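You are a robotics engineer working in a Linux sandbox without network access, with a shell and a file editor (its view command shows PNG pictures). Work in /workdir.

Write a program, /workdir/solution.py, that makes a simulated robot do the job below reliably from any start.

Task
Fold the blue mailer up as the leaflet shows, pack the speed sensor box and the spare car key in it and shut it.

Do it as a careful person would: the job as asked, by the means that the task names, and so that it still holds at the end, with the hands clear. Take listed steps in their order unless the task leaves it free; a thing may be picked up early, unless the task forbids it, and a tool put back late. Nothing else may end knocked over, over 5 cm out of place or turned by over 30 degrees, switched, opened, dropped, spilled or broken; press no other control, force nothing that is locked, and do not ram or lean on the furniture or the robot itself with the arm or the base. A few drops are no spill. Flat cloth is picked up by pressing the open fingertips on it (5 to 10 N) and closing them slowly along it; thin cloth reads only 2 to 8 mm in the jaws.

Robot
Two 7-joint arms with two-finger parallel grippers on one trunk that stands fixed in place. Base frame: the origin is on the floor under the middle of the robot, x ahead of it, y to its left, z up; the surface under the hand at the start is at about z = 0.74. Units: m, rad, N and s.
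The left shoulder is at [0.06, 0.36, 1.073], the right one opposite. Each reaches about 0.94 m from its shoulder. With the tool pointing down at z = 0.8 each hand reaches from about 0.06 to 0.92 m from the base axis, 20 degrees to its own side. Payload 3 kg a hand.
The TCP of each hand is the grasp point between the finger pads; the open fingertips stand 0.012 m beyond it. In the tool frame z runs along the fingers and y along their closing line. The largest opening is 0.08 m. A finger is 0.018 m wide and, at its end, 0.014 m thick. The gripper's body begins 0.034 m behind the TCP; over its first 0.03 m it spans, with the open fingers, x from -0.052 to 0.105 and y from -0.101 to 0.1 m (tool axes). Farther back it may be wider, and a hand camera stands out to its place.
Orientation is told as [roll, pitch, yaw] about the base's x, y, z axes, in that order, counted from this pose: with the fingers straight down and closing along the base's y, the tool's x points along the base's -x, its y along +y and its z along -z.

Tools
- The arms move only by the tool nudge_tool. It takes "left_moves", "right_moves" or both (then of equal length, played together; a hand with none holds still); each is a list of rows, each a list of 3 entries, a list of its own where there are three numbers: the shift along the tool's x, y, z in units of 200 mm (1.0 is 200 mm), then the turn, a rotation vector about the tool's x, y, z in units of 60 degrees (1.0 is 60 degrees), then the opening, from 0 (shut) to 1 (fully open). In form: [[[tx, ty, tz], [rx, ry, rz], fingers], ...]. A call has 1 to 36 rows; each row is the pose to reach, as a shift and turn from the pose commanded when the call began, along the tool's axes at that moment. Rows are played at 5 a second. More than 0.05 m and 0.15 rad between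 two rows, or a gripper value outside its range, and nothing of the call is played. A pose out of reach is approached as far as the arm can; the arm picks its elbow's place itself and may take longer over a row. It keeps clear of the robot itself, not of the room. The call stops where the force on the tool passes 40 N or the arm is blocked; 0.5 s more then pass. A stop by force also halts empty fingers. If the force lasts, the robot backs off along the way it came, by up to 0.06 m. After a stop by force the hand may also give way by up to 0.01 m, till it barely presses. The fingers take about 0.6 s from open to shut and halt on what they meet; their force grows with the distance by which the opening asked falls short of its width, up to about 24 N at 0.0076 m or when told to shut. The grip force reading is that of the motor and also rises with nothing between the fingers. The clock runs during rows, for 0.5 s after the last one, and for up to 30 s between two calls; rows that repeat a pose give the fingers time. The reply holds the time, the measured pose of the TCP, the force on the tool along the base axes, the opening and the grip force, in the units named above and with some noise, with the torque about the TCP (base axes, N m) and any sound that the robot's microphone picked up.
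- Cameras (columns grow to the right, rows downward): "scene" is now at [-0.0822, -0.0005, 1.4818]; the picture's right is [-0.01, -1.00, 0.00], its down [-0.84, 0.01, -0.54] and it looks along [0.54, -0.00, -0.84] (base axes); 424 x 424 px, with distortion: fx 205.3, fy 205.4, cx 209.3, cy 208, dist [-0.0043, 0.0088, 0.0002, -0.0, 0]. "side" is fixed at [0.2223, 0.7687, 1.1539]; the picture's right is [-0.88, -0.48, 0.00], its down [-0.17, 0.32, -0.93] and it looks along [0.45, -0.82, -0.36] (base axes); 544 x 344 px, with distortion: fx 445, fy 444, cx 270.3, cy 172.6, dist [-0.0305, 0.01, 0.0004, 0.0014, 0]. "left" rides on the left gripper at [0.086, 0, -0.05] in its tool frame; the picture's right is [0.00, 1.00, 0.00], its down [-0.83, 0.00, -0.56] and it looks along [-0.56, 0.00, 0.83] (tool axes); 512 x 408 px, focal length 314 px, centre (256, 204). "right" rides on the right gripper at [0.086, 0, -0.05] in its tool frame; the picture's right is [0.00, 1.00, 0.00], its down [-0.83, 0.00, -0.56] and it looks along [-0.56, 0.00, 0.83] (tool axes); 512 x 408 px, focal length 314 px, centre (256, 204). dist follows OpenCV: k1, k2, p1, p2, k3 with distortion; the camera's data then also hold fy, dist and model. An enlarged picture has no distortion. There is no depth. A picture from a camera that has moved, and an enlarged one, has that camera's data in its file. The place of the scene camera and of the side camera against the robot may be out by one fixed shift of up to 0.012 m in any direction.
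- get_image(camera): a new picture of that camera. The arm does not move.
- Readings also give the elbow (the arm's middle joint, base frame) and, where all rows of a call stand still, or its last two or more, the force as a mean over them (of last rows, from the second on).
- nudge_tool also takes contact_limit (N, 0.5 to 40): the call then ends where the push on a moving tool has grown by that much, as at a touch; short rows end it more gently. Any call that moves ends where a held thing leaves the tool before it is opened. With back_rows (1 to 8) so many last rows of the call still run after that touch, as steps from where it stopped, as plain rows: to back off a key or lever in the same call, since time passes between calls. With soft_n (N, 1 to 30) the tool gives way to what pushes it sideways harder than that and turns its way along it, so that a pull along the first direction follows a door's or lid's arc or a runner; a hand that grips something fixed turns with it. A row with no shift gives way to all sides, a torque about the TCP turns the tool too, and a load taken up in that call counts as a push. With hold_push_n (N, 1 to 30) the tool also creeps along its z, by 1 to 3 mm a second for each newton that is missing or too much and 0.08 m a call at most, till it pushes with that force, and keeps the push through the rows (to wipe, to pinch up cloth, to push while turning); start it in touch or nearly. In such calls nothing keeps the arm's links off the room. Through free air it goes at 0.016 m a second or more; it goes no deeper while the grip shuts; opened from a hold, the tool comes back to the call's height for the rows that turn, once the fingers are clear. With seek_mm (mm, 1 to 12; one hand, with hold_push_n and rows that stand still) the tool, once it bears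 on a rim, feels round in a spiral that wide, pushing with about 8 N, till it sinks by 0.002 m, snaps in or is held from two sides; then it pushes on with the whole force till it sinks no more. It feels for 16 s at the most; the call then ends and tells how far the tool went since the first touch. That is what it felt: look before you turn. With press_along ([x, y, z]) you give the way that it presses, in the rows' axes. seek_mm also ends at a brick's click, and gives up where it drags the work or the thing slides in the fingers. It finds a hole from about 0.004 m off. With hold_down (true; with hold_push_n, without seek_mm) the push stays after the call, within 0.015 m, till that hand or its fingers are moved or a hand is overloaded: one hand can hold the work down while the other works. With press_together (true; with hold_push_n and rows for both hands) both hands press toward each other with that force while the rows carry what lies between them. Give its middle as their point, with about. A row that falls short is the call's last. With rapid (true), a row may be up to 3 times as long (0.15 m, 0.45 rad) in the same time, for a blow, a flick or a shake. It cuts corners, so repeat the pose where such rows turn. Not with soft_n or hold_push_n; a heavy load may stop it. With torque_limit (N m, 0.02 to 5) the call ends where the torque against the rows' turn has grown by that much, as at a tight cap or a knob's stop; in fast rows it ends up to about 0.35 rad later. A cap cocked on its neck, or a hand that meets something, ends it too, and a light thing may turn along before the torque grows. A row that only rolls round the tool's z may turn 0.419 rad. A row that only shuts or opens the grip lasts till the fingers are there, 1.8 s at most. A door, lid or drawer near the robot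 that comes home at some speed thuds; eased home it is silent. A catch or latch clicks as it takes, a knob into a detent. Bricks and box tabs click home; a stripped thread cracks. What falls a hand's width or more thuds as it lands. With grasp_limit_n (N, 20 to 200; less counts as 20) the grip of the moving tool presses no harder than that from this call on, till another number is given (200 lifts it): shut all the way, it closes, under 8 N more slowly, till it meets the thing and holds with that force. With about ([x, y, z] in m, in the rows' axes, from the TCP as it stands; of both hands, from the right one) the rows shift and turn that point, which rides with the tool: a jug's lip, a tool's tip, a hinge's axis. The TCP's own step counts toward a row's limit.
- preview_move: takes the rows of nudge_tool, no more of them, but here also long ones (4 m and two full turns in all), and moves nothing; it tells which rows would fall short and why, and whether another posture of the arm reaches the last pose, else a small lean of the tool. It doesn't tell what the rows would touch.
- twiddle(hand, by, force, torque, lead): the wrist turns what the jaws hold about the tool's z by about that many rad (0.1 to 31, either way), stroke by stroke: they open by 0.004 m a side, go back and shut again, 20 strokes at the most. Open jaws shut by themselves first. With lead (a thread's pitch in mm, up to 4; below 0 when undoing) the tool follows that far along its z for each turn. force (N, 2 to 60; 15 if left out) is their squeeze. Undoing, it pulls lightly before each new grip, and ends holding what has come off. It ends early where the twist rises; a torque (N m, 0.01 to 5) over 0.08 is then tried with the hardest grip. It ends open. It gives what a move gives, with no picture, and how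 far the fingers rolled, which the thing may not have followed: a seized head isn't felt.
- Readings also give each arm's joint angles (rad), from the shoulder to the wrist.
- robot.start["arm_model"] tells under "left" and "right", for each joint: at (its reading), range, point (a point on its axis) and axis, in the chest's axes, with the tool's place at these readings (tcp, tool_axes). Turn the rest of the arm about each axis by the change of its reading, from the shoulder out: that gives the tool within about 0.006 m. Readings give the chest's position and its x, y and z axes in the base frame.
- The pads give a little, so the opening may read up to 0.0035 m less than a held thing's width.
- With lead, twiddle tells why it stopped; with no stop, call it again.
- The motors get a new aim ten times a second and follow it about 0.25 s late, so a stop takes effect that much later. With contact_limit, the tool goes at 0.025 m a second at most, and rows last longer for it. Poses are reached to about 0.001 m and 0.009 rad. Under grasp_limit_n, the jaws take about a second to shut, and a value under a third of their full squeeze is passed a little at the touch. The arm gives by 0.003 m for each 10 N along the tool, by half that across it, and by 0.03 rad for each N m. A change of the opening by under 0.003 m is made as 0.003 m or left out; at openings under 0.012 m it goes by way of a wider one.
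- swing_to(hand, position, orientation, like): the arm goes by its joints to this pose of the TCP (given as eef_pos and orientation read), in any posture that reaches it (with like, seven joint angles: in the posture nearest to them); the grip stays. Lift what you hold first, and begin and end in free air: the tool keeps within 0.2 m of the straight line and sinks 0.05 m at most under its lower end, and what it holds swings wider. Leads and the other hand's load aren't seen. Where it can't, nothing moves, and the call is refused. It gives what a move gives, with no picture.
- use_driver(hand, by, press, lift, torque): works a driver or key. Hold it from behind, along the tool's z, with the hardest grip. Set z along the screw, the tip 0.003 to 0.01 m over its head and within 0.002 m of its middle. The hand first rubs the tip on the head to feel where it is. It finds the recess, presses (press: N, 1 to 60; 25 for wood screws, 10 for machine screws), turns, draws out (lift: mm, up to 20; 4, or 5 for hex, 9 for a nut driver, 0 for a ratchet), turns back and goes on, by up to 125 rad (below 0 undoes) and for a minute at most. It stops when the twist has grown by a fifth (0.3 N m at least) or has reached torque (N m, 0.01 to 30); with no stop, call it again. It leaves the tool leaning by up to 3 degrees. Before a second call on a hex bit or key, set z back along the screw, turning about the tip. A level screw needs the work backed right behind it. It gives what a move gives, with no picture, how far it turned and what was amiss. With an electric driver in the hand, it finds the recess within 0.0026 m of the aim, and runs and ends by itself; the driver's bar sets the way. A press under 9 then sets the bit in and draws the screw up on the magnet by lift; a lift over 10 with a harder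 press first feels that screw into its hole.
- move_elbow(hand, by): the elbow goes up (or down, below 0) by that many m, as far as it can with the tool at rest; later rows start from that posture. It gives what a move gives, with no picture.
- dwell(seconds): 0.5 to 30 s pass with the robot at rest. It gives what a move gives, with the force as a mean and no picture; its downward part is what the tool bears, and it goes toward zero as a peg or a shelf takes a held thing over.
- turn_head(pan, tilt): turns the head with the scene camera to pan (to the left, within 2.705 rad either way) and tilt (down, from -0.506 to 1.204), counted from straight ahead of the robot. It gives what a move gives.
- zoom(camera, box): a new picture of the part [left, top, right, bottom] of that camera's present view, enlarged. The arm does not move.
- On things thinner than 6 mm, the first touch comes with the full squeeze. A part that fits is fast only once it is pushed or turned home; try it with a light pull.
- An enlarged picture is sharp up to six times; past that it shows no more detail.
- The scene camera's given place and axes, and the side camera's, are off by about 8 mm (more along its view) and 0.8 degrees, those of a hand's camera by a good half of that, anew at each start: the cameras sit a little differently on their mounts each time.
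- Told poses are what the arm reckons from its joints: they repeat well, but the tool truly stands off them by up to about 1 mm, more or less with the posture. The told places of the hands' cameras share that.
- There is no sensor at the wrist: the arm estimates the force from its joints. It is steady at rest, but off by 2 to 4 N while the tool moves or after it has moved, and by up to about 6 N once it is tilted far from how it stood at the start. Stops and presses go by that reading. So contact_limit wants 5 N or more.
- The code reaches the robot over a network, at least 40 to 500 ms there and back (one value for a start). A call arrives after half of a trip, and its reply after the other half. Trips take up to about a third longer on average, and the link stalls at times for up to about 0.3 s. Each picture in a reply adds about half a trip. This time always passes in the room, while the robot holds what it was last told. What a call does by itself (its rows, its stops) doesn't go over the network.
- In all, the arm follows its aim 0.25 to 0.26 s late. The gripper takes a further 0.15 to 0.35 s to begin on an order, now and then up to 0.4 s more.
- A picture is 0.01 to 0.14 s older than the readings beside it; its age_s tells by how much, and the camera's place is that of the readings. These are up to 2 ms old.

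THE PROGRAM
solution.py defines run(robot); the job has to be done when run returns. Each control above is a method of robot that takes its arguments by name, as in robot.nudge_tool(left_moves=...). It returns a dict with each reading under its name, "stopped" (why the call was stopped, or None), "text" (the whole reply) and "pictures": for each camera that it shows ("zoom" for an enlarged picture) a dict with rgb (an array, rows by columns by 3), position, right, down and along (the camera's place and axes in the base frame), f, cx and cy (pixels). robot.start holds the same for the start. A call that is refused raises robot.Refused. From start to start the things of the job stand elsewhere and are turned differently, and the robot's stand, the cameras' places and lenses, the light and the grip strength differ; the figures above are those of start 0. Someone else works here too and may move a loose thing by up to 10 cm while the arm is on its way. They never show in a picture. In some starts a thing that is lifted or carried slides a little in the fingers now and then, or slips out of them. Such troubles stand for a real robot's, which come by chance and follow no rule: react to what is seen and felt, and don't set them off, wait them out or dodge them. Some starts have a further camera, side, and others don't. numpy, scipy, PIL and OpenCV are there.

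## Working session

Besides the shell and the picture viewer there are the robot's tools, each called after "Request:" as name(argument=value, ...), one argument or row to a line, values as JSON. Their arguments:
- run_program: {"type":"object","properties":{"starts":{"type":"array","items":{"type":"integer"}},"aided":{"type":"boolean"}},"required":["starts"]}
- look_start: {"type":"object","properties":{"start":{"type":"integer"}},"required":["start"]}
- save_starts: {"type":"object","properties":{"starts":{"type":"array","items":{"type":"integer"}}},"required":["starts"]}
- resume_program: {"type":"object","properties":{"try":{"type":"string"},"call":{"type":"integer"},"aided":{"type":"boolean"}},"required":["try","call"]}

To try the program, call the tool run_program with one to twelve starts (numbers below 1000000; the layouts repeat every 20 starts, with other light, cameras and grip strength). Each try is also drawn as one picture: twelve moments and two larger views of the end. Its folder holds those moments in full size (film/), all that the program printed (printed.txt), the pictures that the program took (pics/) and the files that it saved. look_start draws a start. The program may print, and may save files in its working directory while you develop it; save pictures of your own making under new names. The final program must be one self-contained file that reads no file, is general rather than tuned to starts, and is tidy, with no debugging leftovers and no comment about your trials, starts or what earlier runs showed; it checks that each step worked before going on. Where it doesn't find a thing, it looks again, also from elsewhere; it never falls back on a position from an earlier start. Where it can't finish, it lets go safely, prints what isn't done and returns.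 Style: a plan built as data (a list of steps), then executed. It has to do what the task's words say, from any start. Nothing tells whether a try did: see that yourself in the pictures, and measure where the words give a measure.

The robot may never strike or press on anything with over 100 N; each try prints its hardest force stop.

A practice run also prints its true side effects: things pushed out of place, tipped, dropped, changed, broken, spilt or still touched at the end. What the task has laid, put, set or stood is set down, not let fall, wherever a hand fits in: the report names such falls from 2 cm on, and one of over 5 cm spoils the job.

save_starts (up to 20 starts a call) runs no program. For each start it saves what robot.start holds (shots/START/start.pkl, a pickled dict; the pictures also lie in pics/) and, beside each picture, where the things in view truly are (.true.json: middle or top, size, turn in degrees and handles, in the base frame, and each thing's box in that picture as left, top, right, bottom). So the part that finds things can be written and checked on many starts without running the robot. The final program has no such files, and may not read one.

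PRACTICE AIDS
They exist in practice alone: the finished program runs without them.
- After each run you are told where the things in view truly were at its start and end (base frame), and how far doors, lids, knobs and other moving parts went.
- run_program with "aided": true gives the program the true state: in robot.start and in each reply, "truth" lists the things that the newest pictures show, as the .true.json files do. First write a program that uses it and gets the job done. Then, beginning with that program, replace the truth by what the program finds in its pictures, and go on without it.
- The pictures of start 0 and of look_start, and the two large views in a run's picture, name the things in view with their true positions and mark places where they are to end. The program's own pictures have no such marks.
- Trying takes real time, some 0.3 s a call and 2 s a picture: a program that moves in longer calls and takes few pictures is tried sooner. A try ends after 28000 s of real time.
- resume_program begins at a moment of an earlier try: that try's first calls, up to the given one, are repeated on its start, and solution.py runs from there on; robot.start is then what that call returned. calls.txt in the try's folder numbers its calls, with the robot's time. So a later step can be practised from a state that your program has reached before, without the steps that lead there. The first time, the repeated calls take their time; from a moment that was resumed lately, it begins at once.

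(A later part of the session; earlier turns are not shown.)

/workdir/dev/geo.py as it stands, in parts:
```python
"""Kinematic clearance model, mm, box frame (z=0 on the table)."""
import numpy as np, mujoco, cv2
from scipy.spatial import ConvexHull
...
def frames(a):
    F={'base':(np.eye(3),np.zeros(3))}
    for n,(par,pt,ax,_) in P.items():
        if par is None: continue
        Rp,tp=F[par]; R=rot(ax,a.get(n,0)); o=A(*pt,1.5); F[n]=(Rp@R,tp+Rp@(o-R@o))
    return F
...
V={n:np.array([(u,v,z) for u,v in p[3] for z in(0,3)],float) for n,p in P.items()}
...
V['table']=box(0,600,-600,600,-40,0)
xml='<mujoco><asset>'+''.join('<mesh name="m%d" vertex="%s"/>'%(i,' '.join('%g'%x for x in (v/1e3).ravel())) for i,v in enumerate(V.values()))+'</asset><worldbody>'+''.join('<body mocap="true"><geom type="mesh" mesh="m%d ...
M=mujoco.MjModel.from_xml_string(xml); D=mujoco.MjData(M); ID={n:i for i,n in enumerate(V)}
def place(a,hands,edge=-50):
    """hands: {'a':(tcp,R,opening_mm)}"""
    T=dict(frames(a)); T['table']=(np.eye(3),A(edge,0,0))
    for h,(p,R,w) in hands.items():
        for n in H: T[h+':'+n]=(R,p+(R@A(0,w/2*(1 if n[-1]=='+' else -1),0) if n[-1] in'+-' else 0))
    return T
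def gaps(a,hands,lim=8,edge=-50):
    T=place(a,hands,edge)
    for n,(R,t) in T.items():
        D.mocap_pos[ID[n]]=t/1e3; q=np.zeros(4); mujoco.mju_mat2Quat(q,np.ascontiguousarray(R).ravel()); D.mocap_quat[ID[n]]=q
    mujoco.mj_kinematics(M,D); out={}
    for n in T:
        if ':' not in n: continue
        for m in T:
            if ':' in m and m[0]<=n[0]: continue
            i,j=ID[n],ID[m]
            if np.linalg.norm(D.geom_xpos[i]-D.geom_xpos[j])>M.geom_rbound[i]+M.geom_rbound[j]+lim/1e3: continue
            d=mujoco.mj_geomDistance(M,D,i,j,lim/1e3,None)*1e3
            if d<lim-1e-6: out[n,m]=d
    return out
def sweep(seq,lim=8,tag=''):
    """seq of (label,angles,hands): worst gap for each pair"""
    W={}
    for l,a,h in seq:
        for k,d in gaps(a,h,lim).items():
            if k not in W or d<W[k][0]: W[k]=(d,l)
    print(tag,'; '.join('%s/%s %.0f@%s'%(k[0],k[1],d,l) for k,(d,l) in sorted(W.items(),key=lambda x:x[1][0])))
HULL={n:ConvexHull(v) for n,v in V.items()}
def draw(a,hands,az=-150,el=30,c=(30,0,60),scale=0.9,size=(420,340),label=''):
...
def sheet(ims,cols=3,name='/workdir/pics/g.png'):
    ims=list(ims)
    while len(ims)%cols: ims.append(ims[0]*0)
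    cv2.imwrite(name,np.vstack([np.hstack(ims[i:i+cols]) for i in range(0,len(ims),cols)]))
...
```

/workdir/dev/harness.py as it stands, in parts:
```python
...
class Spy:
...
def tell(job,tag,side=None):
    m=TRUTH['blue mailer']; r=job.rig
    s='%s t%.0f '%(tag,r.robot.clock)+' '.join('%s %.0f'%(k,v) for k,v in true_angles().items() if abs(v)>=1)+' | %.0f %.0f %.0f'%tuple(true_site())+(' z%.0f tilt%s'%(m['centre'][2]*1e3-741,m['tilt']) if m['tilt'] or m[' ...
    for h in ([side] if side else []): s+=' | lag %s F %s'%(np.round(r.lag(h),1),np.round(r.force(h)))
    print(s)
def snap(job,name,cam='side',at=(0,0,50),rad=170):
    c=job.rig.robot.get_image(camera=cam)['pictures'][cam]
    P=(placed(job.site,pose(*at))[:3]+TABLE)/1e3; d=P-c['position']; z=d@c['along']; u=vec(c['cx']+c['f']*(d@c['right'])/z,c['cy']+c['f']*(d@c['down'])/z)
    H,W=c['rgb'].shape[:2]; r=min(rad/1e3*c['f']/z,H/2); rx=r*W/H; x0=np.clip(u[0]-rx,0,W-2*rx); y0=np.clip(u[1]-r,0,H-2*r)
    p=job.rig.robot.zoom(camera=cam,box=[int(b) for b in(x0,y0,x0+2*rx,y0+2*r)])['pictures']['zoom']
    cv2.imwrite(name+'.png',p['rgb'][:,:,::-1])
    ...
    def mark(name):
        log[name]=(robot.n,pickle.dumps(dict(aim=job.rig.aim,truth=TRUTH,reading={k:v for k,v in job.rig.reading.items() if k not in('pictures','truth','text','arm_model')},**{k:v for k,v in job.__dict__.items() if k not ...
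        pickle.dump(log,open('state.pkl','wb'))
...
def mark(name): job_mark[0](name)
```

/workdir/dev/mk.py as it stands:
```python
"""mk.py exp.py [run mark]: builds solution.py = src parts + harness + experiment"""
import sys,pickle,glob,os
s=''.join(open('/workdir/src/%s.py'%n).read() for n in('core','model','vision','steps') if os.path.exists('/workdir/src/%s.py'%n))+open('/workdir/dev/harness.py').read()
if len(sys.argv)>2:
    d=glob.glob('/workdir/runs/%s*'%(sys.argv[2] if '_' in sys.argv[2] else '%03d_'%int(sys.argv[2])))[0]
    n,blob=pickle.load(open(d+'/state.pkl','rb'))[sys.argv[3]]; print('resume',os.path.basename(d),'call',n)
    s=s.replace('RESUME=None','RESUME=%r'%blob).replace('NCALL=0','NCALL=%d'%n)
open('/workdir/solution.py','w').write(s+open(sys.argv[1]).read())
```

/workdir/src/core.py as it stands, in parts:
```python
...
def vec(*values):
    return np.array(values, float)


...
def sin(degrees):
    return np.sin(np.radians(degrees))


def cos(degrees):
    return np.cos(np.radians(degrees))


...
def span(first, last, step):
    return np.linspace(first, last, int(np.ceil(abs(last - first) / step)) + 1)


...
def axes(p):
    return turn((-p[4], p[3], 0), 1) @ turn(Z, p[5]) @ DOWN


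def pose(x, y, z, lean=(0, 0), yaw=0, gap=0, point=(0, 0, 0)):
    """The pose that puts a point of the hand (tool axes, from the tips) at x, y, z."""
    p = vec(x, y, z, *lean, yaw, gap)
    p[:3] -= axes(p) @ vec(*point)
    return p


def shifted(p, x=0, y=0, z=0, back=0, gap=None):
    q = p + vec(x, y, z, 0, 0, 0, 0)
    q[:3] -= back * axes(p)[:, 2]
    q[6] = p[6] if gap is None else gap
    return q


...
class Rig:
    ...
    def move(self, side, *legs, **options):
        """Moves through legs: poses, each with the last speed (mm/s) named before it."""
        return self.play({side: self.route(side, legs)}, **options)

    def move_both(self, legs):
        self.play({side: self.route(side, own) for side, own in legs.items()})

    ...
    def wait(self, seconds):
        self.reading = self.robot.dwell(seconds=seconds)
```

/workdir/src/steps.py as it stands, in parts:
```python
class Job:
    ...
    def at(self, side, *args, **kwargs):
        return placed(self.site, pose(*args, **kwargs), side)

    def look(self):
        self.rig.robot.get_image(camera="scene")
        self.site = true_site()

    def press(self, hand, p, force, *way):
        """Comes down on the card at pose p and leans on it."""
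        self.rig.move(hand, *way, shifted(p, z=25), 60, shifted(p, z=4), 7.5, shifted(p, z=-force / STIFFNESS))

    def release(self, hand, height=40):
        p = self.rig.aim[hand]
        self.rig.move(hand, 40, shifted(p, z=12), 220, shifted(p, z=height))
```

Request:
resume_program(
  try="022_start17",
  call=14,
  aided=true,
)

```text
start 17: the program ran to its end; ended at 55 s after 21 calls; force stops 0; side effects: pp mailer is still touched; picture: runs/024_start17/film.png
truly, at the start (base frame, m): blue mailer middle [0.588, 0.063, 0.741], turned -89.0 degrees; speed sensor box middle [0.503, 0.408, 0.75], turned 7.0 degrees; blue mailer inside top [0.592, 0.063, 0.743], turned -89.0 degrees; spare car key middle [0.597, -0.227, 0.748], turned -106.0 degrees; blue mailer right inner wall middle [0.59, -0.123, 0.741], turned to -0.0 degrees (shut 90.0, open 0.0); blue mailer right wall top middle [0.589, -0.09, 0.741], turned to -0.0 degrees (shut 90.0, open 0.0); blue mailer right outer wall middle [0.589, -0.056, 0.741], turned to -0.0 degrees (shut 90.0, open 0.0); blue mailer right front ear middle [0.508, -0.046, 0.741], turned to -0.0 degrees (shut 90.0, open 0.0); blue mailer right back ear middle [0.669, -0.044, 0.741], turned to 0.0 degrees (shut 90.0, open 0.0); blue mailer left inner wall middle [0.585, 0.248, 0.741], turned to -0.0 degrees (shut 90.0, open 0.0); blue mailer front wall middle [0.506, 0.062, 0.741], turned to 0.0 degrees (shut 90.0, open 0.0); blue mailer left wall top middle [0.586, 0.215, 0.741], turned to -0.0 degrees (shut 90.0, open 0.0); blue mailer right lid wing middle [0.751, -0.035, 0.741], turned to 0.0 degrees (shut 90.0, open 0.0); blue mailer back wall middle [0.67, 0.064, 0.741], turned to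 -0.0 degrees (shut 90.0, open 0.0); blue mailer left outer wall middle [0.586, 0.182, 0.741], turned to -0.0 degrees (shut 90.0, open 0.0); blue mailer left front ear middle [0.506, 0.169, 0.741], turned to -0.0 degrees (shut 90.0, open 0.0)
truly, at the end (base frame, m): blue mailer middle [0.454, 0.001, 0.741], turned -90.0 degrees; speed sensor box middle [0.503, 0.408, 0.75], turned 7.0 degrees; blue mailer inside top [0.458, 0.001, 0.743], turned -90.0 degrees; spare car key middle [0.597, -0.227, 0.748], turned -106.0 degrees; blue mailer tuck flap middle [0.654, 0.0, 0.857], turned to 1.4 degrees (shut 90.0, open 0.0); blue mailer back wall middle [0.53, 0.001, 0.76], turned to 37.0 degrees (shut 90.0, open 0.0); blue mailer front wall middle [0.373, 0.001, 0.741], turned to -1.6 degrees (shut 90.0, open 0.0); blue mailer lid middle [0.594, 0.001, 0.809], turned to 0.9 degrees (shut 90.0, open 0.0); blue mailer left lid wing middle [0.594, 0.1, 0.809], turned to 0.0 degrees (shut 90.0, open 0.0); blue mailer left outer wall middle [0.455, 0.12, 0.741], turned to 0.0 degrees (shut 90.0, open 0.0); blue mailer right outer wall middle [0.454, -0.118, 0.742], turned to 0.0 degrees (shut 90.0, open 0.0); blue mailer left back ear middle [0.529, 0.108, 0.759], turned to 0.0 degrees (shut 90.0, open 0.0); blue mailer right back ear middle [0.529, -0.107, 0.759], turned to 0.0 degrees (shut 90.0, open 0.0); blue mailer left front ear middle [0.374, 0.108, 0.741], turned to 0.0 degrees (shut 90.0, open 0.0); blue mailer right front ear middle [0.374, -0.107, 0.741], turned to 0.0 degrees (shut 90.0, open 0.0); blue mailer left wall top middle [0.455, 0.154, 0.741], turned to 0.0 degrees (shut 90.0, open 0.0)
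truly, parts that move: blue mailer right inner wall turns from 90 (shut) to 0 (open) degrees: -0 at the start, -0 to -0 on the way, 0 at the end; blue mailer right wall top turns from 90 (shut) to 0 (open) degrees: -0 at the start, -0 to -0 on the way, 0 at the end; blue mailer right outer wall turns from 90 (shut) to 0 (open) degrees: -0 at the start, -0 to -0 on the way, 0 at the end; blue mailer right front ear turns from 90 (shut) to 0 (open) degrees: -0 at the start, -0 to -0 on the way, 0 at the end; blue mailer right back ear turns from 90 (shut) to 0 (open) degrees: 0 at the start, 0 to 0 on the way, 0 at the end; blue mailer left inner wall turns from 90 (shut) to 0 (open) degrees: -0 at the start, -0 to -0 on the way, -0 at the end; blue mailer front wall turns from 90 (shut) to 0 (open) degrees: 0 at the start, -2 to 0 on the way, -1.6 at the end; blue mailer left wall top turns from 90 (shut) to 0 (open) degrees: -0 at the start, -0 to -0 on the way, 0 at the end
seesaw t29 front -2 | 456 1 0 z7 tilt9 | lag [-0.1  0.1 -0.3] F [-0. -0.  1.]
rest t33 front -2 | 456 1 0 z7 tilt9 | lag [ 0.5  0.4 -0.7] F [-1. -0.  2.]
held t37 front -2 back 9 lid 6 | 454 1 0 | lag [ 0.6 -0.2  6.1] F [-1. -4. 15.]
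back20 t39 front -2 back 13 lid 10 flap 1 | 454 1 0 | lag [-0.  -0.4 -0.1] F [-2.  0. -0.]
back30 t41 front -2 back 22 lid 12 flap 2 | 454 1 0 | lag [ 0.1 -0.7 -0.2] F [ 0.  0. -3.]
back45 t42 front -2 back 37 lid 11 flap 2 | 454 1 0 | lag [-0.1 -0.4 -0.5] F [-2. -2.  0.]
back60 t44 front -2 back 52 lid 11 flap 2 | 454 1 0 | lag [ 0.3  0.6 -0.7] F [-0. -2.  1.]
back75 t46 front -2 back 67 lid 11 flap 2 | 454 1 0 | lag [ 0.2  0.3 -0.2] F [-1. -1. -0.]
back90 t48 front -2 back 82 lid 10 flap 2 | 454 1 0 | lag [ 0.   0.6 -0.2] F [-1.  1.  1.]
back75 t50 front -2 back 70 lid 6 flap 2 | 454 1 0
back60 t52 front -2 back 57 lid 4 flap 2 | 454 1 0
back45 t53 front -2 back 44 lid 2 flap 2 | 454 1 0
back30 t55 front -2 back 37 flap 1 | 454 1 0
marks {'under': 23, 'end': 35}
```

```bash
cd /workdir
cat > dev/x2.py <<'E'
def foot(lean): return 3+ (6*sin(abs(lean))+3*(1-cos(lean)))
def test(job):
    rig=job.rig; s=1; at=lambda *a,**k: job.at(s,*a,**k)
    fork=lambda u,v,z: at(u,v,z,lean=(0,50),gap=80,point=(0,40,0))
    def probe(a,r=187):
        d=11+3*cos(a)
        return fork(51.5+r*cos(a)+d*sin(a),56-min(a,90)/10,1.5+r*sin(a)-d*cos(a))
    rig.move(1,shifted(probe(25),y=10),shifted(probe(25),y=110,z=30))
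    job.release(-1,70); job.look(); tell(job,'free')
    front=lambda a,r=48: at(-51.5-r*cos(a)-3*sin(a),40,1.5+r*sin(a)-3*cos(a),lean=(-35,0),point=(-8,0,-1))
    rig.move_both({-1:[at(-15,-10,70,lean=(15,0),yaw=180,gap=80)],1:[at(50,220,150,lean=(0,15)),at(-60,180,120,lean=(-10,0))]})
    job.press(-1,at(-15,-10,foot(15),lean=(15,0),yaw=180,gap=80),18); tell(job,'held',-1)
    rig.move(1,at(-135,60,40,lean=(-35,0)),100,shifted(front(-12),x=-30),front(-12))
    for a0,a1 in((-12,40),(40,85),(85,20)):
        rig.move(1,50,*[front(a) for a in span(a0,a1,8)]); tell(job,'front%d'%a1,1)
    mark('front1')
    job.release(-1,100)
    hold=at(0,-180,foot(15),lean=(0,-15),yaw=90,gap=70)
    job.press(-1,hold,20,shifted(hold,z=100)); tell(job,'held',-1); job.look()
    for a0,a1 in((20,90),(90,138)):
        rig.move(1,50,*[front(a) for a in span(a0,a1,8)]); tell(job,'front%d'%a1,1)
    rig.wait(5); tell(job,'dwell'); snap(job,'d','scene')
    rig.move(1,80,*[front(a) for a in span(138,60,10)],220,shifted(front(60),x=-15,z=40),at(-60,180,130),shifted(probe(25),y=130,z=50),shifted(probe(25),y=50),100,probe(25)); tell(job,'in',1)
    mark('front2')
    for a0,a1 in((25,70),(70,110),(110,130),(130,141)):
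        rig.move(1,120,*[probe(a) for a in span(a0,a1,8)]); tell(job,'back%d'%a1,1)
    rig.wait(5); tell(job,'dwell'); snap(job,'e','scene')
    rig.move(1,140,*[probe(a) for a in span(141,70,8)],shifted(probe(70),y=110)); tell(job,'off',1); snap(job,'f','scene')
E
python3 dev/mk.py dev/x2.py 24 end
```

```text
resume 024_start17 call 35
```

Request:
resume_program(
  try="024_start17",
  call=35,
  aided=true,
)

```text
start 17: the program ran to its end; ended at 125 s after 29 calls; force stops 0; side effects: pp mailer right inner is still touched; picture: runs/025_start17/film.png
truly, at the start (base frame, m): blue mailer middle [0.588, 0.063, 0.741], turned -89.0 degrees; speed sensor box middle [0.503, 0.408, 0.75], turned 7.0 degrees; blue mailer inside top [0.592, 0.063, 0.743], turned -89.0 degrees; spare car key middle [0.597, -0.227, 0.748], turned -106.0 degrees; blue mailer right inner wall middle [0.59, -0.123, 0.741], turned to -0.0 degrees (shut 90.0, open 0.0); blue mailer right wall top middle [0.589, -0.09, 0.741], turned to -0.0 degrees (shut 90.0, open 0.0); blue mailer right outer wall middle [0.589, -0.056, 0.741], turned to -0.0 degrees (shut 90.0, open 0.0); blue mailer right front ear middle [0.508, -0.046, 0.741], turned to -0.0 degrees (shut 90.0, open 0.0); blue mailer right back ear middle [0.669, -0.044, 0.741], turned to 0.0 degrees (shut 90.0, open 0.0); blue mailer left inner wall middle [0.585, 0.248, 0.741], turned to -0.0 degrees (shut 90.0, open 0.0); blue mailer front wall middle [0.506, 0.062, 0.741], turned to 0.0 degrees (shut 90.0, open 0.0); blue mailer left wall top middle [0.586, 0.215, 0.741], turned to -0.0 degrees (shut 90.0, open 0.0); blue mailer right lid wing middle [0.751, -0.035, 0.741], turned to 0.0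 degrees (shut 90.0, open 0.0); blue mailer back wall middle [0.67, 0.064, 0.741], turned to -0.0 degrees (shut 90.0, open 0.0); blue mailer left outer wall middle [0.586, 0.182, 0.741], turned to -0.0 degrees (shut 90.0, open 0.0); blue mailer left front ear middle [0.506, 0.169, 0.741], turned to -0.0 degrees (shut 90.0, open 0.0)
truly, at the end (base frame, m): blue mailer middle [0.489, -0.006, 0.742], turned -99.0 degrees; speed sensor box middle [0.503, 0.408, 0.75], turned 7.0 degrees; blue mailer inside top [0.493, -0.007, 0.743], turned -99.0 degrees; spare car key middle [0.597, -0.227, 0.748], turned -106.0 degrees; blue mailer right inner wall middle [0.459, -0.189, 0.741], turned to 0.1 degrees (shut 90.0, open 0.0); blue mailer right wall top middle [0.464, -0.157, 0.741], turned to -0.1 degrees (shut 90.0, open 0.0); blue mailer right outer wall middle [0.469, -0.124, 0.742], turned to -0.1 degrees (shut 90.0, open 0.0); blue mailer right front ear middle [0.398, -0.1, 0.759], turned to -0.3 degrees (shut 90.0, open 0.0); blue mailer right back ear middle [0.546, -0.125, 0.758], turned to 0.8 degrees (shut 90.0, open 0.0); blue mailer left lid wing middle [0.641, 0.067, 0.811], turned to 27.6 degrees (shut 90.0, open 0.0); blue mailer right lid wing middle [0.615, -0.128, 0.803], turned to 1.3 degrees (shut 90.0, open 0.0); blue mailer front wall middle [0.414, 0.006, 0.76], turned to 36.9 degrees (shut 90.0, open 0.0); blue mailer back wall middle [0.565, -0.019, 0.759], turned to 33.6 degrees (shut 90.0, open 0.0); blue mailer left back ear middle [0.581, 0.088, 0.758], turned to -0.1 degrees (shut 90.0, open 0.0); blue mailer left wall top middle [0.514, 0.145, 0.742], turned to 0.1 degrees (shut 90.0, open 0.0); blue mailer left inner wall middle [0.519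, 0.177, 0.742], turned to 0.0 degrees (shut 90.0, open 0.0)
truly, parts that move: blue mailer right inner wall turns from 90 (shut) to 0 (open) degrees: -0 at the start, -0 to 4.4 on the way, 0.1 at the end; blue mailer right wall top turns from 90 (shut) to 0 (open) degrees: -0 at the start, -0.2 to 4.1 on the way, -0.1 at the end; blue mailer right outer wall turns from 90 (shut) to 0 (open) degrees: -0 at the start, -0.1 to 2.5 on the way, -0.1 at the end; blue mailer right front ear turns from 90 (shut) to 0 (open) degrees: -0 at the start, -0.3 to -0 on the way, -0.3 at the end; blue mailer right back ear turns from 90 (shut) to 0 (open) degrees: 0 at the start, 0 to 0.8 on the way, 0.8 at the end; blue mailer left inner wall turns from 90 (shut) to 0 (open) degrees: -0 at the start, -0 to -0 on the way, 0 at the end; blue mailer front wall turns from 90 (shut) to 0 (open) degrees: 0 at the start, -2 to 78 on the way, 36.9 at the end; blue mailer left wall top turns from 90 (shut) to 0 (open) degrees: -0 at the start, -0 to 0.1 on the way, 0.1 at the end
free t58 front -2 back 36 flap 1 | 454 1 0
held t68 front -2 back 36 flap 1 | 454 1 0 | lag [-0.4 -0.1  5.8] F [-7. -6. 16.]
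front40 t75 front 38 back 36 flap 1 | 457 1 0 | lag [-0.5  0.  -0.5] F [-1. -2. -5.]
front85 t77 front 78 back 36 flap 1 | 457 1 0 | lag [-1.7 -0.4 -0.2] F [-3. -2. -1.]
front20 t80 front 38 back 36 flap 1 | 457 1 0 | lag [-0.4 -0.1 -0.8] F [-0. -2. -0.]
held t87 front 38 back 36 flap 1 | 457 1 0 | lag [ 0.1 -0.2  6.6] F [-7. -1. 19.]
front90 t90 front 63 back 34 flap 1 outerR 2 topR 3 innerR 3 | 464 -1 -2 z22 tilt9 | lag [-0.9  0.1 -0.4] F [-3.  1. -2.]
front138 t92 front 63 back 34 flap 1 outerR 2 topR 2 innerR 1 | 495 -8 -11 z13 tilt6 | lag [-0.8  0.6 -0.4] F [-2. -0. -0.]
dwell t98 front 63 back 34 flap 1 outerR 2 topR 2 innerR 1 | 495 -8 -11 z13 tilt6
in t105 front 37 back 35 flap 1 wingL 1 | 494 -8 -11 | lag [-0.6 -0.3 -0.2] F [-0. -0.  2.]
back70 t109 front 37 back 76 lid 1 flap -7 wingL 20 outerR 2 topR 4 innerR 4 | 489 -9 -10 z26 tilt10 | lag [-0.1 -0.3 -0.3] F [ 2. -2.  1.]
back110 t112 front 37 back 34 flap -7 wingL 28 wingR 1 | 489 -6 -9 | lag [0.  0.2 0.1] F [-1. -2. -1.]
back130 t113 front 37 back 34 flap -7 wingL 28 wingR 1 | 489 -6 -9 | lag [-0.  -0.1 -0.2] F [-2. -1. -1.]
back141 t114 front 37 back 34 flap -7 wingL 28 wingR 1 | 489 -6 -9 | lag [-0.2 -0.3  0.4] F [-1. -1.  2.]
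dwell t120 front 37 back 34 flap -7 wingL 28 wingR 1 | 489 -6 -9
off t124 front 37 back 34 flap -7 wingL 28 wingR 1 | 489 -6 -9 | lag [-0.4  0.   0. ] F [-3. -2. -0.]
marks {'front1': 45, 'front2': 54, 'end': 64}
```

```bash
cd /workdir
cat > dev/chk.py <<'E'
import sys; sys.path[:0]=['/workdir/dev','/workdir/src']
import geo, numpy as np
from geo import sweep, sheet, draw, on, gaps
from core import *
def G(p): return (shifted(p,back=12.5)[:3],axes(p),p[6])
def hands(a=None,b=None): return {k:G(p) for k,p in(('a',a),('b',b)) if p is not None}
def foot(lean): return 3+ (6*sin(abs(lean))+3*(1-cos(lean)))
def reach(angles,name,p_of,lo,hi,part=('a:tip+','a:tip-','a:fin+','a:fin-')):
    """largest angle of panel `name` that still touches the probe (first free angle going up)"""
    for t in np.arange(hi,lo,-1.):
        g=gaps({**angles,name:t},hands(p_of),1)
        if any(v<0 for k,v in g.items() if k[1]==name): return t
    return lo
E
cat > /tmp/t1.py <<'E'
import sys; sys.path.insert(0,'/workdir/dev')
from chk import *
H=pose(-10,0,foot(25),lean=(-25,0),gap=80)
fork=lambda u,v,z: pose(u,v,z,lean=(0,50),gap=80,point=(0,40,0))
def probe(a,r=187):
    d=11+3*cos(a); return fork(51.5+r*cos(a)+d*sin(a),56-min(a,90)/10,1.5+r*sin(a)-d*cos(a))
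sweep([(a,dict(back=a-8,lid=11),hands(probe(a),H)) for a in range(20,116,5)],25,'back1')
H=pose(5,-40,foot(12),lean=(12,0),gap=70)
front=lambda a,r=48: pose(-51.5-r*cos(a)-3*sin(a),55,1.5+r*sin(a)-3*cos(a),lean=(-35,0),gap=80,point=(-8,-47,-1))
sweep([(a,dict(back=55,front=max(a-3,0)),hands(front(a),H)) for a in range(-10,141,5)],25,'front')
ims=[draw(dict(back=55,front=135),hands(front(138),H),az=az,el=el) for az,el in((-150,30),(90,0),(180,10))]
H=pose(0,-168,foot(15),lean=(0,-15),yaw=90,gap=70)
top=lambda a,r=195: pose(51.5+r*cos(a)+10*sin(a),-10,1.5+r*sin(a)-2*cos(a))
sweep([(a,dict(back=a-8,lid=11,front=82),hands(top(a),H)) for a in range(60,146,5)],25,'back2')
ims+=[draw(dict(back=135,lid=11,front=82),hands(top(143),H),az=az,el=el) for az,el in((-150,30),(90,0),(180,10))]
sheet(ims)
E
python3 /tmp/t1.py
```

```text
back1 a:tip+/flap -6@115; a:fin+/flap -4@60; a:tip+/lid 0@20; a:palm/flap 0@20; b:fin-/base 0@20; a:cam/b:l6 0@105; a:tip+/b:btn 0@115; b:btn/flap 0@115; b:tip+/base 0@20; b:tip-/base 0@20; b:tip+/table 3@20; b:tip-/table 3@20; b:l6/flap 5@115; b:block/lid 6@115; b:l7/flap 9@115; b:cam/front 11@20; b:l7/lid 12@115; b:fin+/base 15@20; b:fin+/table 18@20; b:fin-/table 18@20; a:fin+/lid 20@20; b:btn/lid 24@115; a:fin+/b:btn 24@115; b:btn/wingL 24@115; b:block/back 24@115; a:fin+/wingL 24@20; a:tip+/wingL 24@20
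front a:tip-/front -11@10; a:fin-/front -2@-10; a:tip-/fearL 0@15; b:tip-/table 0@-10; b:block/lid 0@-10; b:cam/front 0@80; b:fin-/front 0@130; a:tip-/b:palm 0@140; b:tip-/front 0@135; b:tip-/fearR 0@135; b:tip-/outerR 0@-10; b:tip+/base 0@-10; b:tip-/base 0@-10; b:tip+/table 3@-10; b:fin+/front 8@140; b:fin-/fearR 9@140; b:block/back 11@-10; a:tip+/fearL 11@130; b:palm/front 12@140; b:palm/fearR 14@140; b:fin+/base 17@-10; b:fin-/outerR 17@-10; b:fin-/base 17@-10; b:tip+/front 18@140; b:fin+/table 20@-10; b:fin-/table 20@-10; a:fin+/fearL 21@-10; a:tip+/outerL 23@140; a:tip+/topL 23@140; a:tip-/base 23@140; a:tip+/innerL 23@140; a:block/b:palm 24@140
back2 a:tip+/flap -11@60; a:tip-/flap -11@60; a:fin+/flap -1@80; a:fin-/flap -1@80; b:tip-/innerR 0@60; b:fin-/innerR 0@60; b:block/wingR 0@105; b:tip+/innerR 0@60; b:tip-/table 3@60; b:tip+/table 3@60; b:tip-/topR 7@60; b:tip+/topR 7@60; b:tip-/outerR 13@60; b:tip+/outerR 13@60; b:fin+/innerR 16@60; b:fin-/table 19@60; b:fin+/table 19@60; b:fin-/topR 22@60; b:fin+/topR 22@60
```

View /workdir/pics/g.png

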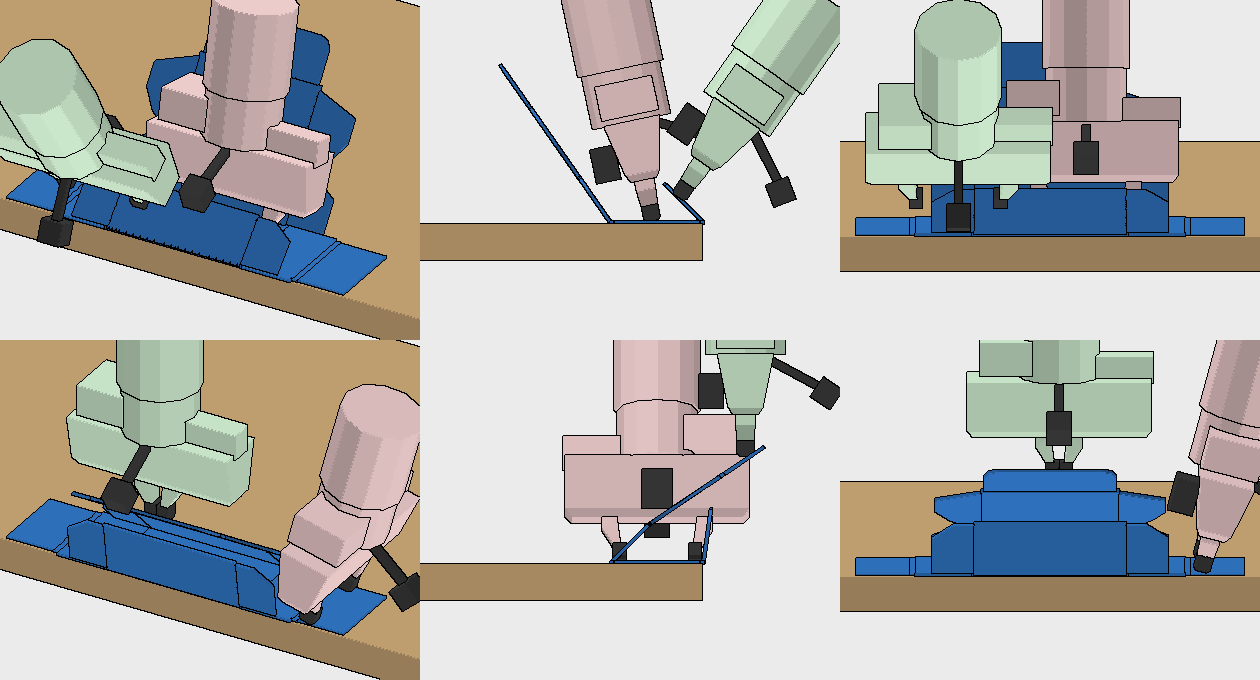

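```bash
cd /workdir; python3 - <<'E'
s=open('dev/geo.py').read()
a=s.index("xml='<mujoco>"); b=s.index('def place(')
s=s[:a]+'''def uniq(d):
    d=d/np.linalg.norm(d,axis=1)[:,None]; out=[]
    for x in d:
        if all(abs(x@y)<0.9999 for y in out): out.append(x)
    return np.array(out)
def feats(v):
    h=ConvexHull(v); E=[]
    for i,f in enumerate(h.simplices):
        for k,j in enumerate(h.neighbors[i]):
            if h.equations[i,:3]@h.equations[j,:3]<0.9999: e=np.delete(f,k); E.append(v[e[0]]-v[e[1]])
    return uniq(h.equations[:,:3]),uniq(np.array(E)),v.mean(0),np.linalg.norm(v-v.mean(0),axis=1).max()
FE={n:feats(v) for n,v in V.items()}
def sat(n,m,T,lim):
    (Ra,ta),(Rb,tb)=T[n],T[m]; fa,ea,ca,ra=FE[n]; fb,eb,cb,rb=FE[m]
    if np.linalg.norm(Ra@ca+ta-Rb@cb-tb)>ra+rb+lim: return lim
    va=V[n]@Ra.T+ta; vb=V[m]@Rb.T+tb
    def sep(ax): pa=va@ax.T; pb=vb@ax.T; return np.maximum(pa.min(0)-pb.max(0),pb.min(0)-pa.max(0)).max()
    d=sep(np.vstack([fa@Ra.T,fb@Rb.T]))
    if d>lim: return lim
    ax=np.cross((ea@Ra.T)[:,None],(eb@Rb.T)[None]).reshape(-1,3); l=np.linalg.norm(ax,axis=1)
    return max(d,sep(ax[l>1e-4]/l[l>1e-4,None]))
'''+s[b:]
a=s.index("    for n,(R,t) in T.items():\n        D.mocap"); b=s.index("    for n in T:\n        if ':' not in n")
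s=s[:a]+"    out={}\n"+s[b:]
a=s.index("            i,j=ID[n]"); b=s.index("            if d<lim-1e-6")
s=s[:a]+"            d=sat(n,m,T,lim)\n"+s[b:]
s=s.replace("import numpy as np, mujoco, cv2","import numpy as np, cv2")
s=s.replace("for k,(d,l) in sorted(W.items(),key=lambda x:x[1][0])))","for k,(d,l) in sorted(W.items(),key=lambda x:x[1][0]) if not(k[0][:4] in('b:ti','b:fi') and k[1][:3] in('tab','bas','inn','out','top'))))")
open('dev/geo.py','w').write(s)
E
sed -i 's/,25,/,18,/' /tmp/t1.py; python3 /tmp/t1.py
```

```text
back1 a:tip+/flap -6@115; a:fin+/flap -4@60; b:l6/flap 5@115; b:block/lid 6@115; a:cam/b:l6 7@115; b:l7/flap 9@115; b:cam/front 10@20; b:l7/lid 12@115; a:tip+/lid 15@55; a:palm/flap 15@75
front a:tip-/front -11@10; a:fin-/front -2@-10; b:fin+/front 8@140; b:fin-/front 8@140; b:fin-/fearR 9@140; b:block/back 11@-10; a:tip+/fearL 11@-5; b:palm/front 12@140; b:palm/fearR 14@135; b:cam/front 15@70; b:block/lid 16@-10; b:tip+/front 18@140; b:tip-/front 18@140; b:tip-/fearR 18@140
back2 a:tip+/flap -11@60; a:tip-/flap -11@60; a:fin+/flap -1@80; a:fin-/flap -1@80; b:block/wingR 7@135
```

```bash
cd /workdir; cat > /tmp/t1.py <<'E'
import sys; sys.path.insert(0,'/workdir/dev')
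from chk import *
import itertools
def touch(P,n,lean,yaw,gap,finger):
    """fingertip centre over P, its surface just on the plane with normal n"""
    R=axes(pose(0,0,0,lean,yaw)); m=R.T@n
    hw=7 if finger else 14; c=finger*(gap/2+7)
    d=6*abs(m[0])+3*np.hypot(m[0],m[2])+hw*abs(m[1])+max(-m[2]*0,m[2]*12)
    return pose(*(P+n*d),lean,yaw,gap,point=(0,c,-3))
def ear(name,A0,a,r,h,*k):
    A={**A0,name:a}; sg=1 if name[0]=='b' else -1
    R,t=geo.frames(A)[name]
    return A,touch(R@vec(sg*(51.5+h),84.7+r,0)+t,-R[:,2],*k)
def score(name,A0,r,h,*k):
    worst=(99,None,None)
    for a in(-25,0,20,40,60,80,100,120,135):
        A,p=ear(name,A0,a,r,h,*k); A[name]=max(a,0)
        for kk,d in gaps(A,hands(p),25).items():
            if kk[1]==name and kk[0][2:5] in('tip','fin'): continue
            worst=min(worst,(round(d),kk,a))
    return worst
A0=dict(front=82,back=82,lid=2,fearL=72)
res=[]
for az,ln,dy,(gap,fi),h in itertools.product((60,75,90,105,120),(45,55,65,75),(-20,0,20),((0,0),(40,1),(40,-1),(80,1),(80,-1)),(28,36)):
    k=((ln*cos(az),ln*sin(az)),az+dy,gap,fi); res.append((score('bearL',A0,34,h,*k),az,ln,dy,gap,fi,h))
res.sort(key=lambda x:-x[0][0])
for r in res[:14]: print(r)
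print(score('fearL',dict(front=82,back=82),34,24,(0,0),0,0,0),score('fearL',dict(front=82,back=82),34,24,(0,20),0,0,0))
E
time python3 /tmp/t1.py
```

```text
((0, ('a:tip+', 'front'), 135), 75, 75, 20, 80, -1, 36)
((0, ('a:cam', 'wingL'), 0), 90, 65, 0, 0, 0, 36)
((0, ('a:palm', 'innerL'), -25), 90, 75, -20, 80, 1, 28)
((0, ('a:tip+', 'front'), 120), 90, 75, 20, 80, -1, 36)
((0, ('a:cam', 'wingL'), 80), 105, 65, 20, 0, 0, 36)
((-1, ('a:cam', 'wingL'), -25), 60, 65, 20, 80, -1, 28)
((-1, ('a:fin-', 'back'), 135), 60, 75, 20, 80, -1, 28)
((-1, ('a:fin-', 'back'), 135), 60, 75, 20, 80, -1, 36)
((-1, ('a:palm', 'wingL'), 135), 90, 65, 0, 40, 1, 36)
((-1, ('a:palm', 'wingL'), 135), 90, 65, 0, 80, -1, 36)
((-1, ('a:cam', 'wingL'), 0), 105, 65, 0, 0, 0, 36)
((-2, ('a:tip+', 'front'), 135), 75, 65, 20, 80, -1, 36)
((-2, ('a:tip-', 'table'), -25), 90, 55, 20, 80, 1, 36)
((-2, ('a:tip+', 'front'), 135), 90, 65, 20, 80, -1, 36)
(4, ('a:palm', 'front'), 0) (12, ('a:palm', 'fearL'), -25)
real	0m17.303s
user	0m17.454s
sys	0m0.040s
```

```bash
cd /workdir; cat > /tmp/t2.py <<'E'
exec(open('/tmp/t1.py').read().split("res=[]")[0])
AS=(-25,0,20,40,60,80,100,115,130)
def clr(a,r,h,k):
    A,p=ear('bearL',A0,a,r,h,*k); A['bearL']=max(a,0); w=(25,None)
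    for kk,d in gaps(A,hands(p),25).items():
        if kk[1]=='bearL' and kk[0][2:5] in('tip','fin'): continue
        w=min(w,(d,kk))
    return w
import multiprocessing as mp
C=list(itertools.product((45,60,75,90,105,120,135),(35,50,65,80),(-90,-30,0,30,90),((0,0),(40,1),(40,-1),(80,1),(80,-1)),(24,36)))
def f(c):
    az,ln,dy,(gap,fi),h=c
    return [clr(a,34,h,((ln*cos(az),ln*sin(az)),az+dy,gap,fi)) for a in AS]
with mp.Pool(2) as P: T=P.map(f,C)
import pickle; pickle.dump((AS,C,T),open('/tmp/ear.pkl','wb'))
M=np.array([[w[0] for w in t] for t in T])
for lo,hi in((0,4),(0,5),(0,6),(3,9),(4,9),(5,9),(0,8)):
    s=M[:,lo:hi].min(1); print(AS[lo],AS[hi-1])
    for i in np.argsort(-s)[:5]: print('   ',C[i],np.round(M[i]).astype(int))
E
time python3 /tmp/t2.py
```

```text
-25 40
    (75, 50, 0, (80, -1), 36) [ 17  25  25  21  12   1  -9 -16 -22]
    (60, 50, 0, (80, -1), 36) [ 14  25  25  16   5  -5 -15 -21 -26]
    (60, 50, 0, (80, -1), 24) [ 12  13  14  16  10   2  -8 -14 -19]
    (45, 50, 0, (80, -1), 24) [ 12  14  16  16   7  -3 -12 -18 -21]
    (45, 50, 0, (80, -1), 36) [ 11  25  23  11   1  -9 -19 -24 -27]
-25 60
    (75, 50, 0, (80, -1), 36) [ 17  25  25  21  12   1  -9 -16 -22]
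    (75, 50, 0, (80, -1), 24) [ 11  13  14  16  18   7  -2  -8 -15]
    (60, 50, 0, (80, -1), 24) [ 12  13  14  16  10   2  -8 -14 -19]
    (45, 65, 0, (80, -1), 36) [  8   9  11  10  11   4  -4  -9 -12]
    (45, 50, 0, (80, -1), 24) [ 12  14  16  16   7  -3 -12 -18 -21]
-25 80
    (75, 50, 0, (80, -1), 24) [ 11  13  14  16  18   7  -2  -8 -15]
    (60, 65, 0, (80, -1), 36) [  8   6   8  10  12   8   0  -5 -10]
    (120, 65, 0, (80, 1), 36) [  6   9   8  10  11   9   3  -6 -15]
    (120, 65, 0, (40, 1), 36) [  6   6   6  10  11  10   0  -9 -17]
    (90, 65, 30, (80, -1), 36) [ 5  7  6  9 12 12 12 11 11]
40 130
    (90, 65, 30, (80, -1), 36) [ 5  7  6  9 12 12 12 11 11]
    (75, 65, 30, (80, -1), 36) [ 8  7  5 10 18 18 14 12  7]
    (105, 65, 30, (80, -1), 36) [ 2  7  8 11 16 15 14 11  5]
    (75, 80, 30, (80, -1), 36) [-1  1  3  5  6  7  8  8  7]
    (90, 80, 30, (80, -1), 36) [-1  1  3  5  6  7  7  7  7]
60 130
    (90, 65, 30, (80, -1), 36) [ 5  7  6  9 12 12 12 11 11]
    (105, 65, 90, (80, -1), 36) [-10  -9 -10   2   9  10  11  11   7]
    (75, 65, 30, (80, -1), 36) [ 8  7  5 10 18 18 14 12  7]
    (75, 80, 30, (80, -1), 36) [-1  1  3  5  6  7  8  8  7]
    (90, 80, 30, (80, -1), 36) [-1  1  3  5  6  7  7  7  7]
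80 130
    (90, 65, 30, (80, -1), 36) [ 5  7  6  9 12 12 12 11 11]
    (75, 80, 30, (80, -1), 36) [-1  1  3  5  6  7  8  8  7]
    (90, 80, 30, (80, -1), 36) [-1  1  3  5  6  7  7  7  7]
    (105, 65, 90, (80, -1), 36) [-10  -9 -10   2   9  10  11  11   7]
    (75, 65, 30, (80, -1), 36) [ 8  7  5 10 18 18 14 12  7]
-25 115
    (90, 65, 30, (80, -1), 36) [ 5  7  6  9 12 12 12 11 11]
    (105, 65, 0, (40, 1), 36) [ 7  9  5  6  6  6  8  6 -1]
    (75, 65, 30, (80, -1), 36) [ 8  7  5 10 18 18 14 12  7]
    (90, 65, 0, (80, -1), 36) [ 4  7  8 10 11  8  5  4  0]
    (60, 65, 30, (80, -1), 36) [11  8  3  8 16 17 10  4 -3]
real	0m24.080s
user	0m46.753s
sys	0m0.162s
```

```bash
cd /workdir; cat > /tmp/t2.py <<'E'
exec(open('/tmp/t1.py').read().split("res=[]")[0])
AS=(-25,0,25,50,75,100,130)
def cfg(x,a):
    t=np.clip((a-20)/90,0,1); lx,ly,yaw,h=x[:4]*(1-t)+x[4:8]*t
    return 34,h,(lx,ly),yaw,80,-1
def clr(x,a,back,fe):
    A,p=ear('bearL',dict(front=82,back=back,lid=2,fearL=fe),a,*cfg(x,a)); A['bearL']=max(a,0); w=(25,None)
    for kk,d in gaps(A,hands(p),25).items():
        if kk[1]=='bearL' and kk[0][2:5] in('tip','fin'): continue
        w=min(w,(d,kk))
    return w
def f(x):
    d=np.array([clr(x,a,b,fe)[0] for a in AS for b,fe in((80,65),(88,80))]); return 3*np.log(np.exp(-d/3).sum())+0.5*max(0,x[3]-36)+0.5*max(0,x[7]-38)
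from scipy.optimize import minimize
x=minimize(f,vec(13,48,75,34,17,62,105,36),method='Powell',options=dict(maxfev=500,xtol=0.5)).x; print(np.round(x))
for a in AS: print(a,clr(x,a,82,72))
sheet([draw({**ear('bearL',dict(front=82,back=82,lid=2,fearL=72),a,*cfg(x,a))[0]},hands(ear('bearL',dict(front=82,back=82),a,*cfg(x,a))[1]),az=az,el=el,c=(0,80,50),scale=1.1) for az,el in((-170,25),(-90,80)) for a in(0,70,130)])
E
time python3 /tmp/t2.py
```

```text
[ 15.  39.  65.  36.  18.  75. 104.  38.]
-25 (np.float64(19.37521078865325), ('a:tip+', 'topL'))
0 (np.float64(20.92265666221914), ('a:palm', 'wingL'))
25 (np.float64(18.344855915727607), ('a:palm', 'wingL'))
50 (np.float64(20.74390035616755), ('a:palm', 'wingL'))
75 (np.float64(20.578824063885072), ('a:palm', 'wingL'))
100 (np.float64(14.27989798401947), ('a:tip+', 'front'))
130 (np.float64(11.524081110384724), ('a:fin-', 'back'))
real	0m25.484s
user	0m24.770s
sys	0m0.163s
```

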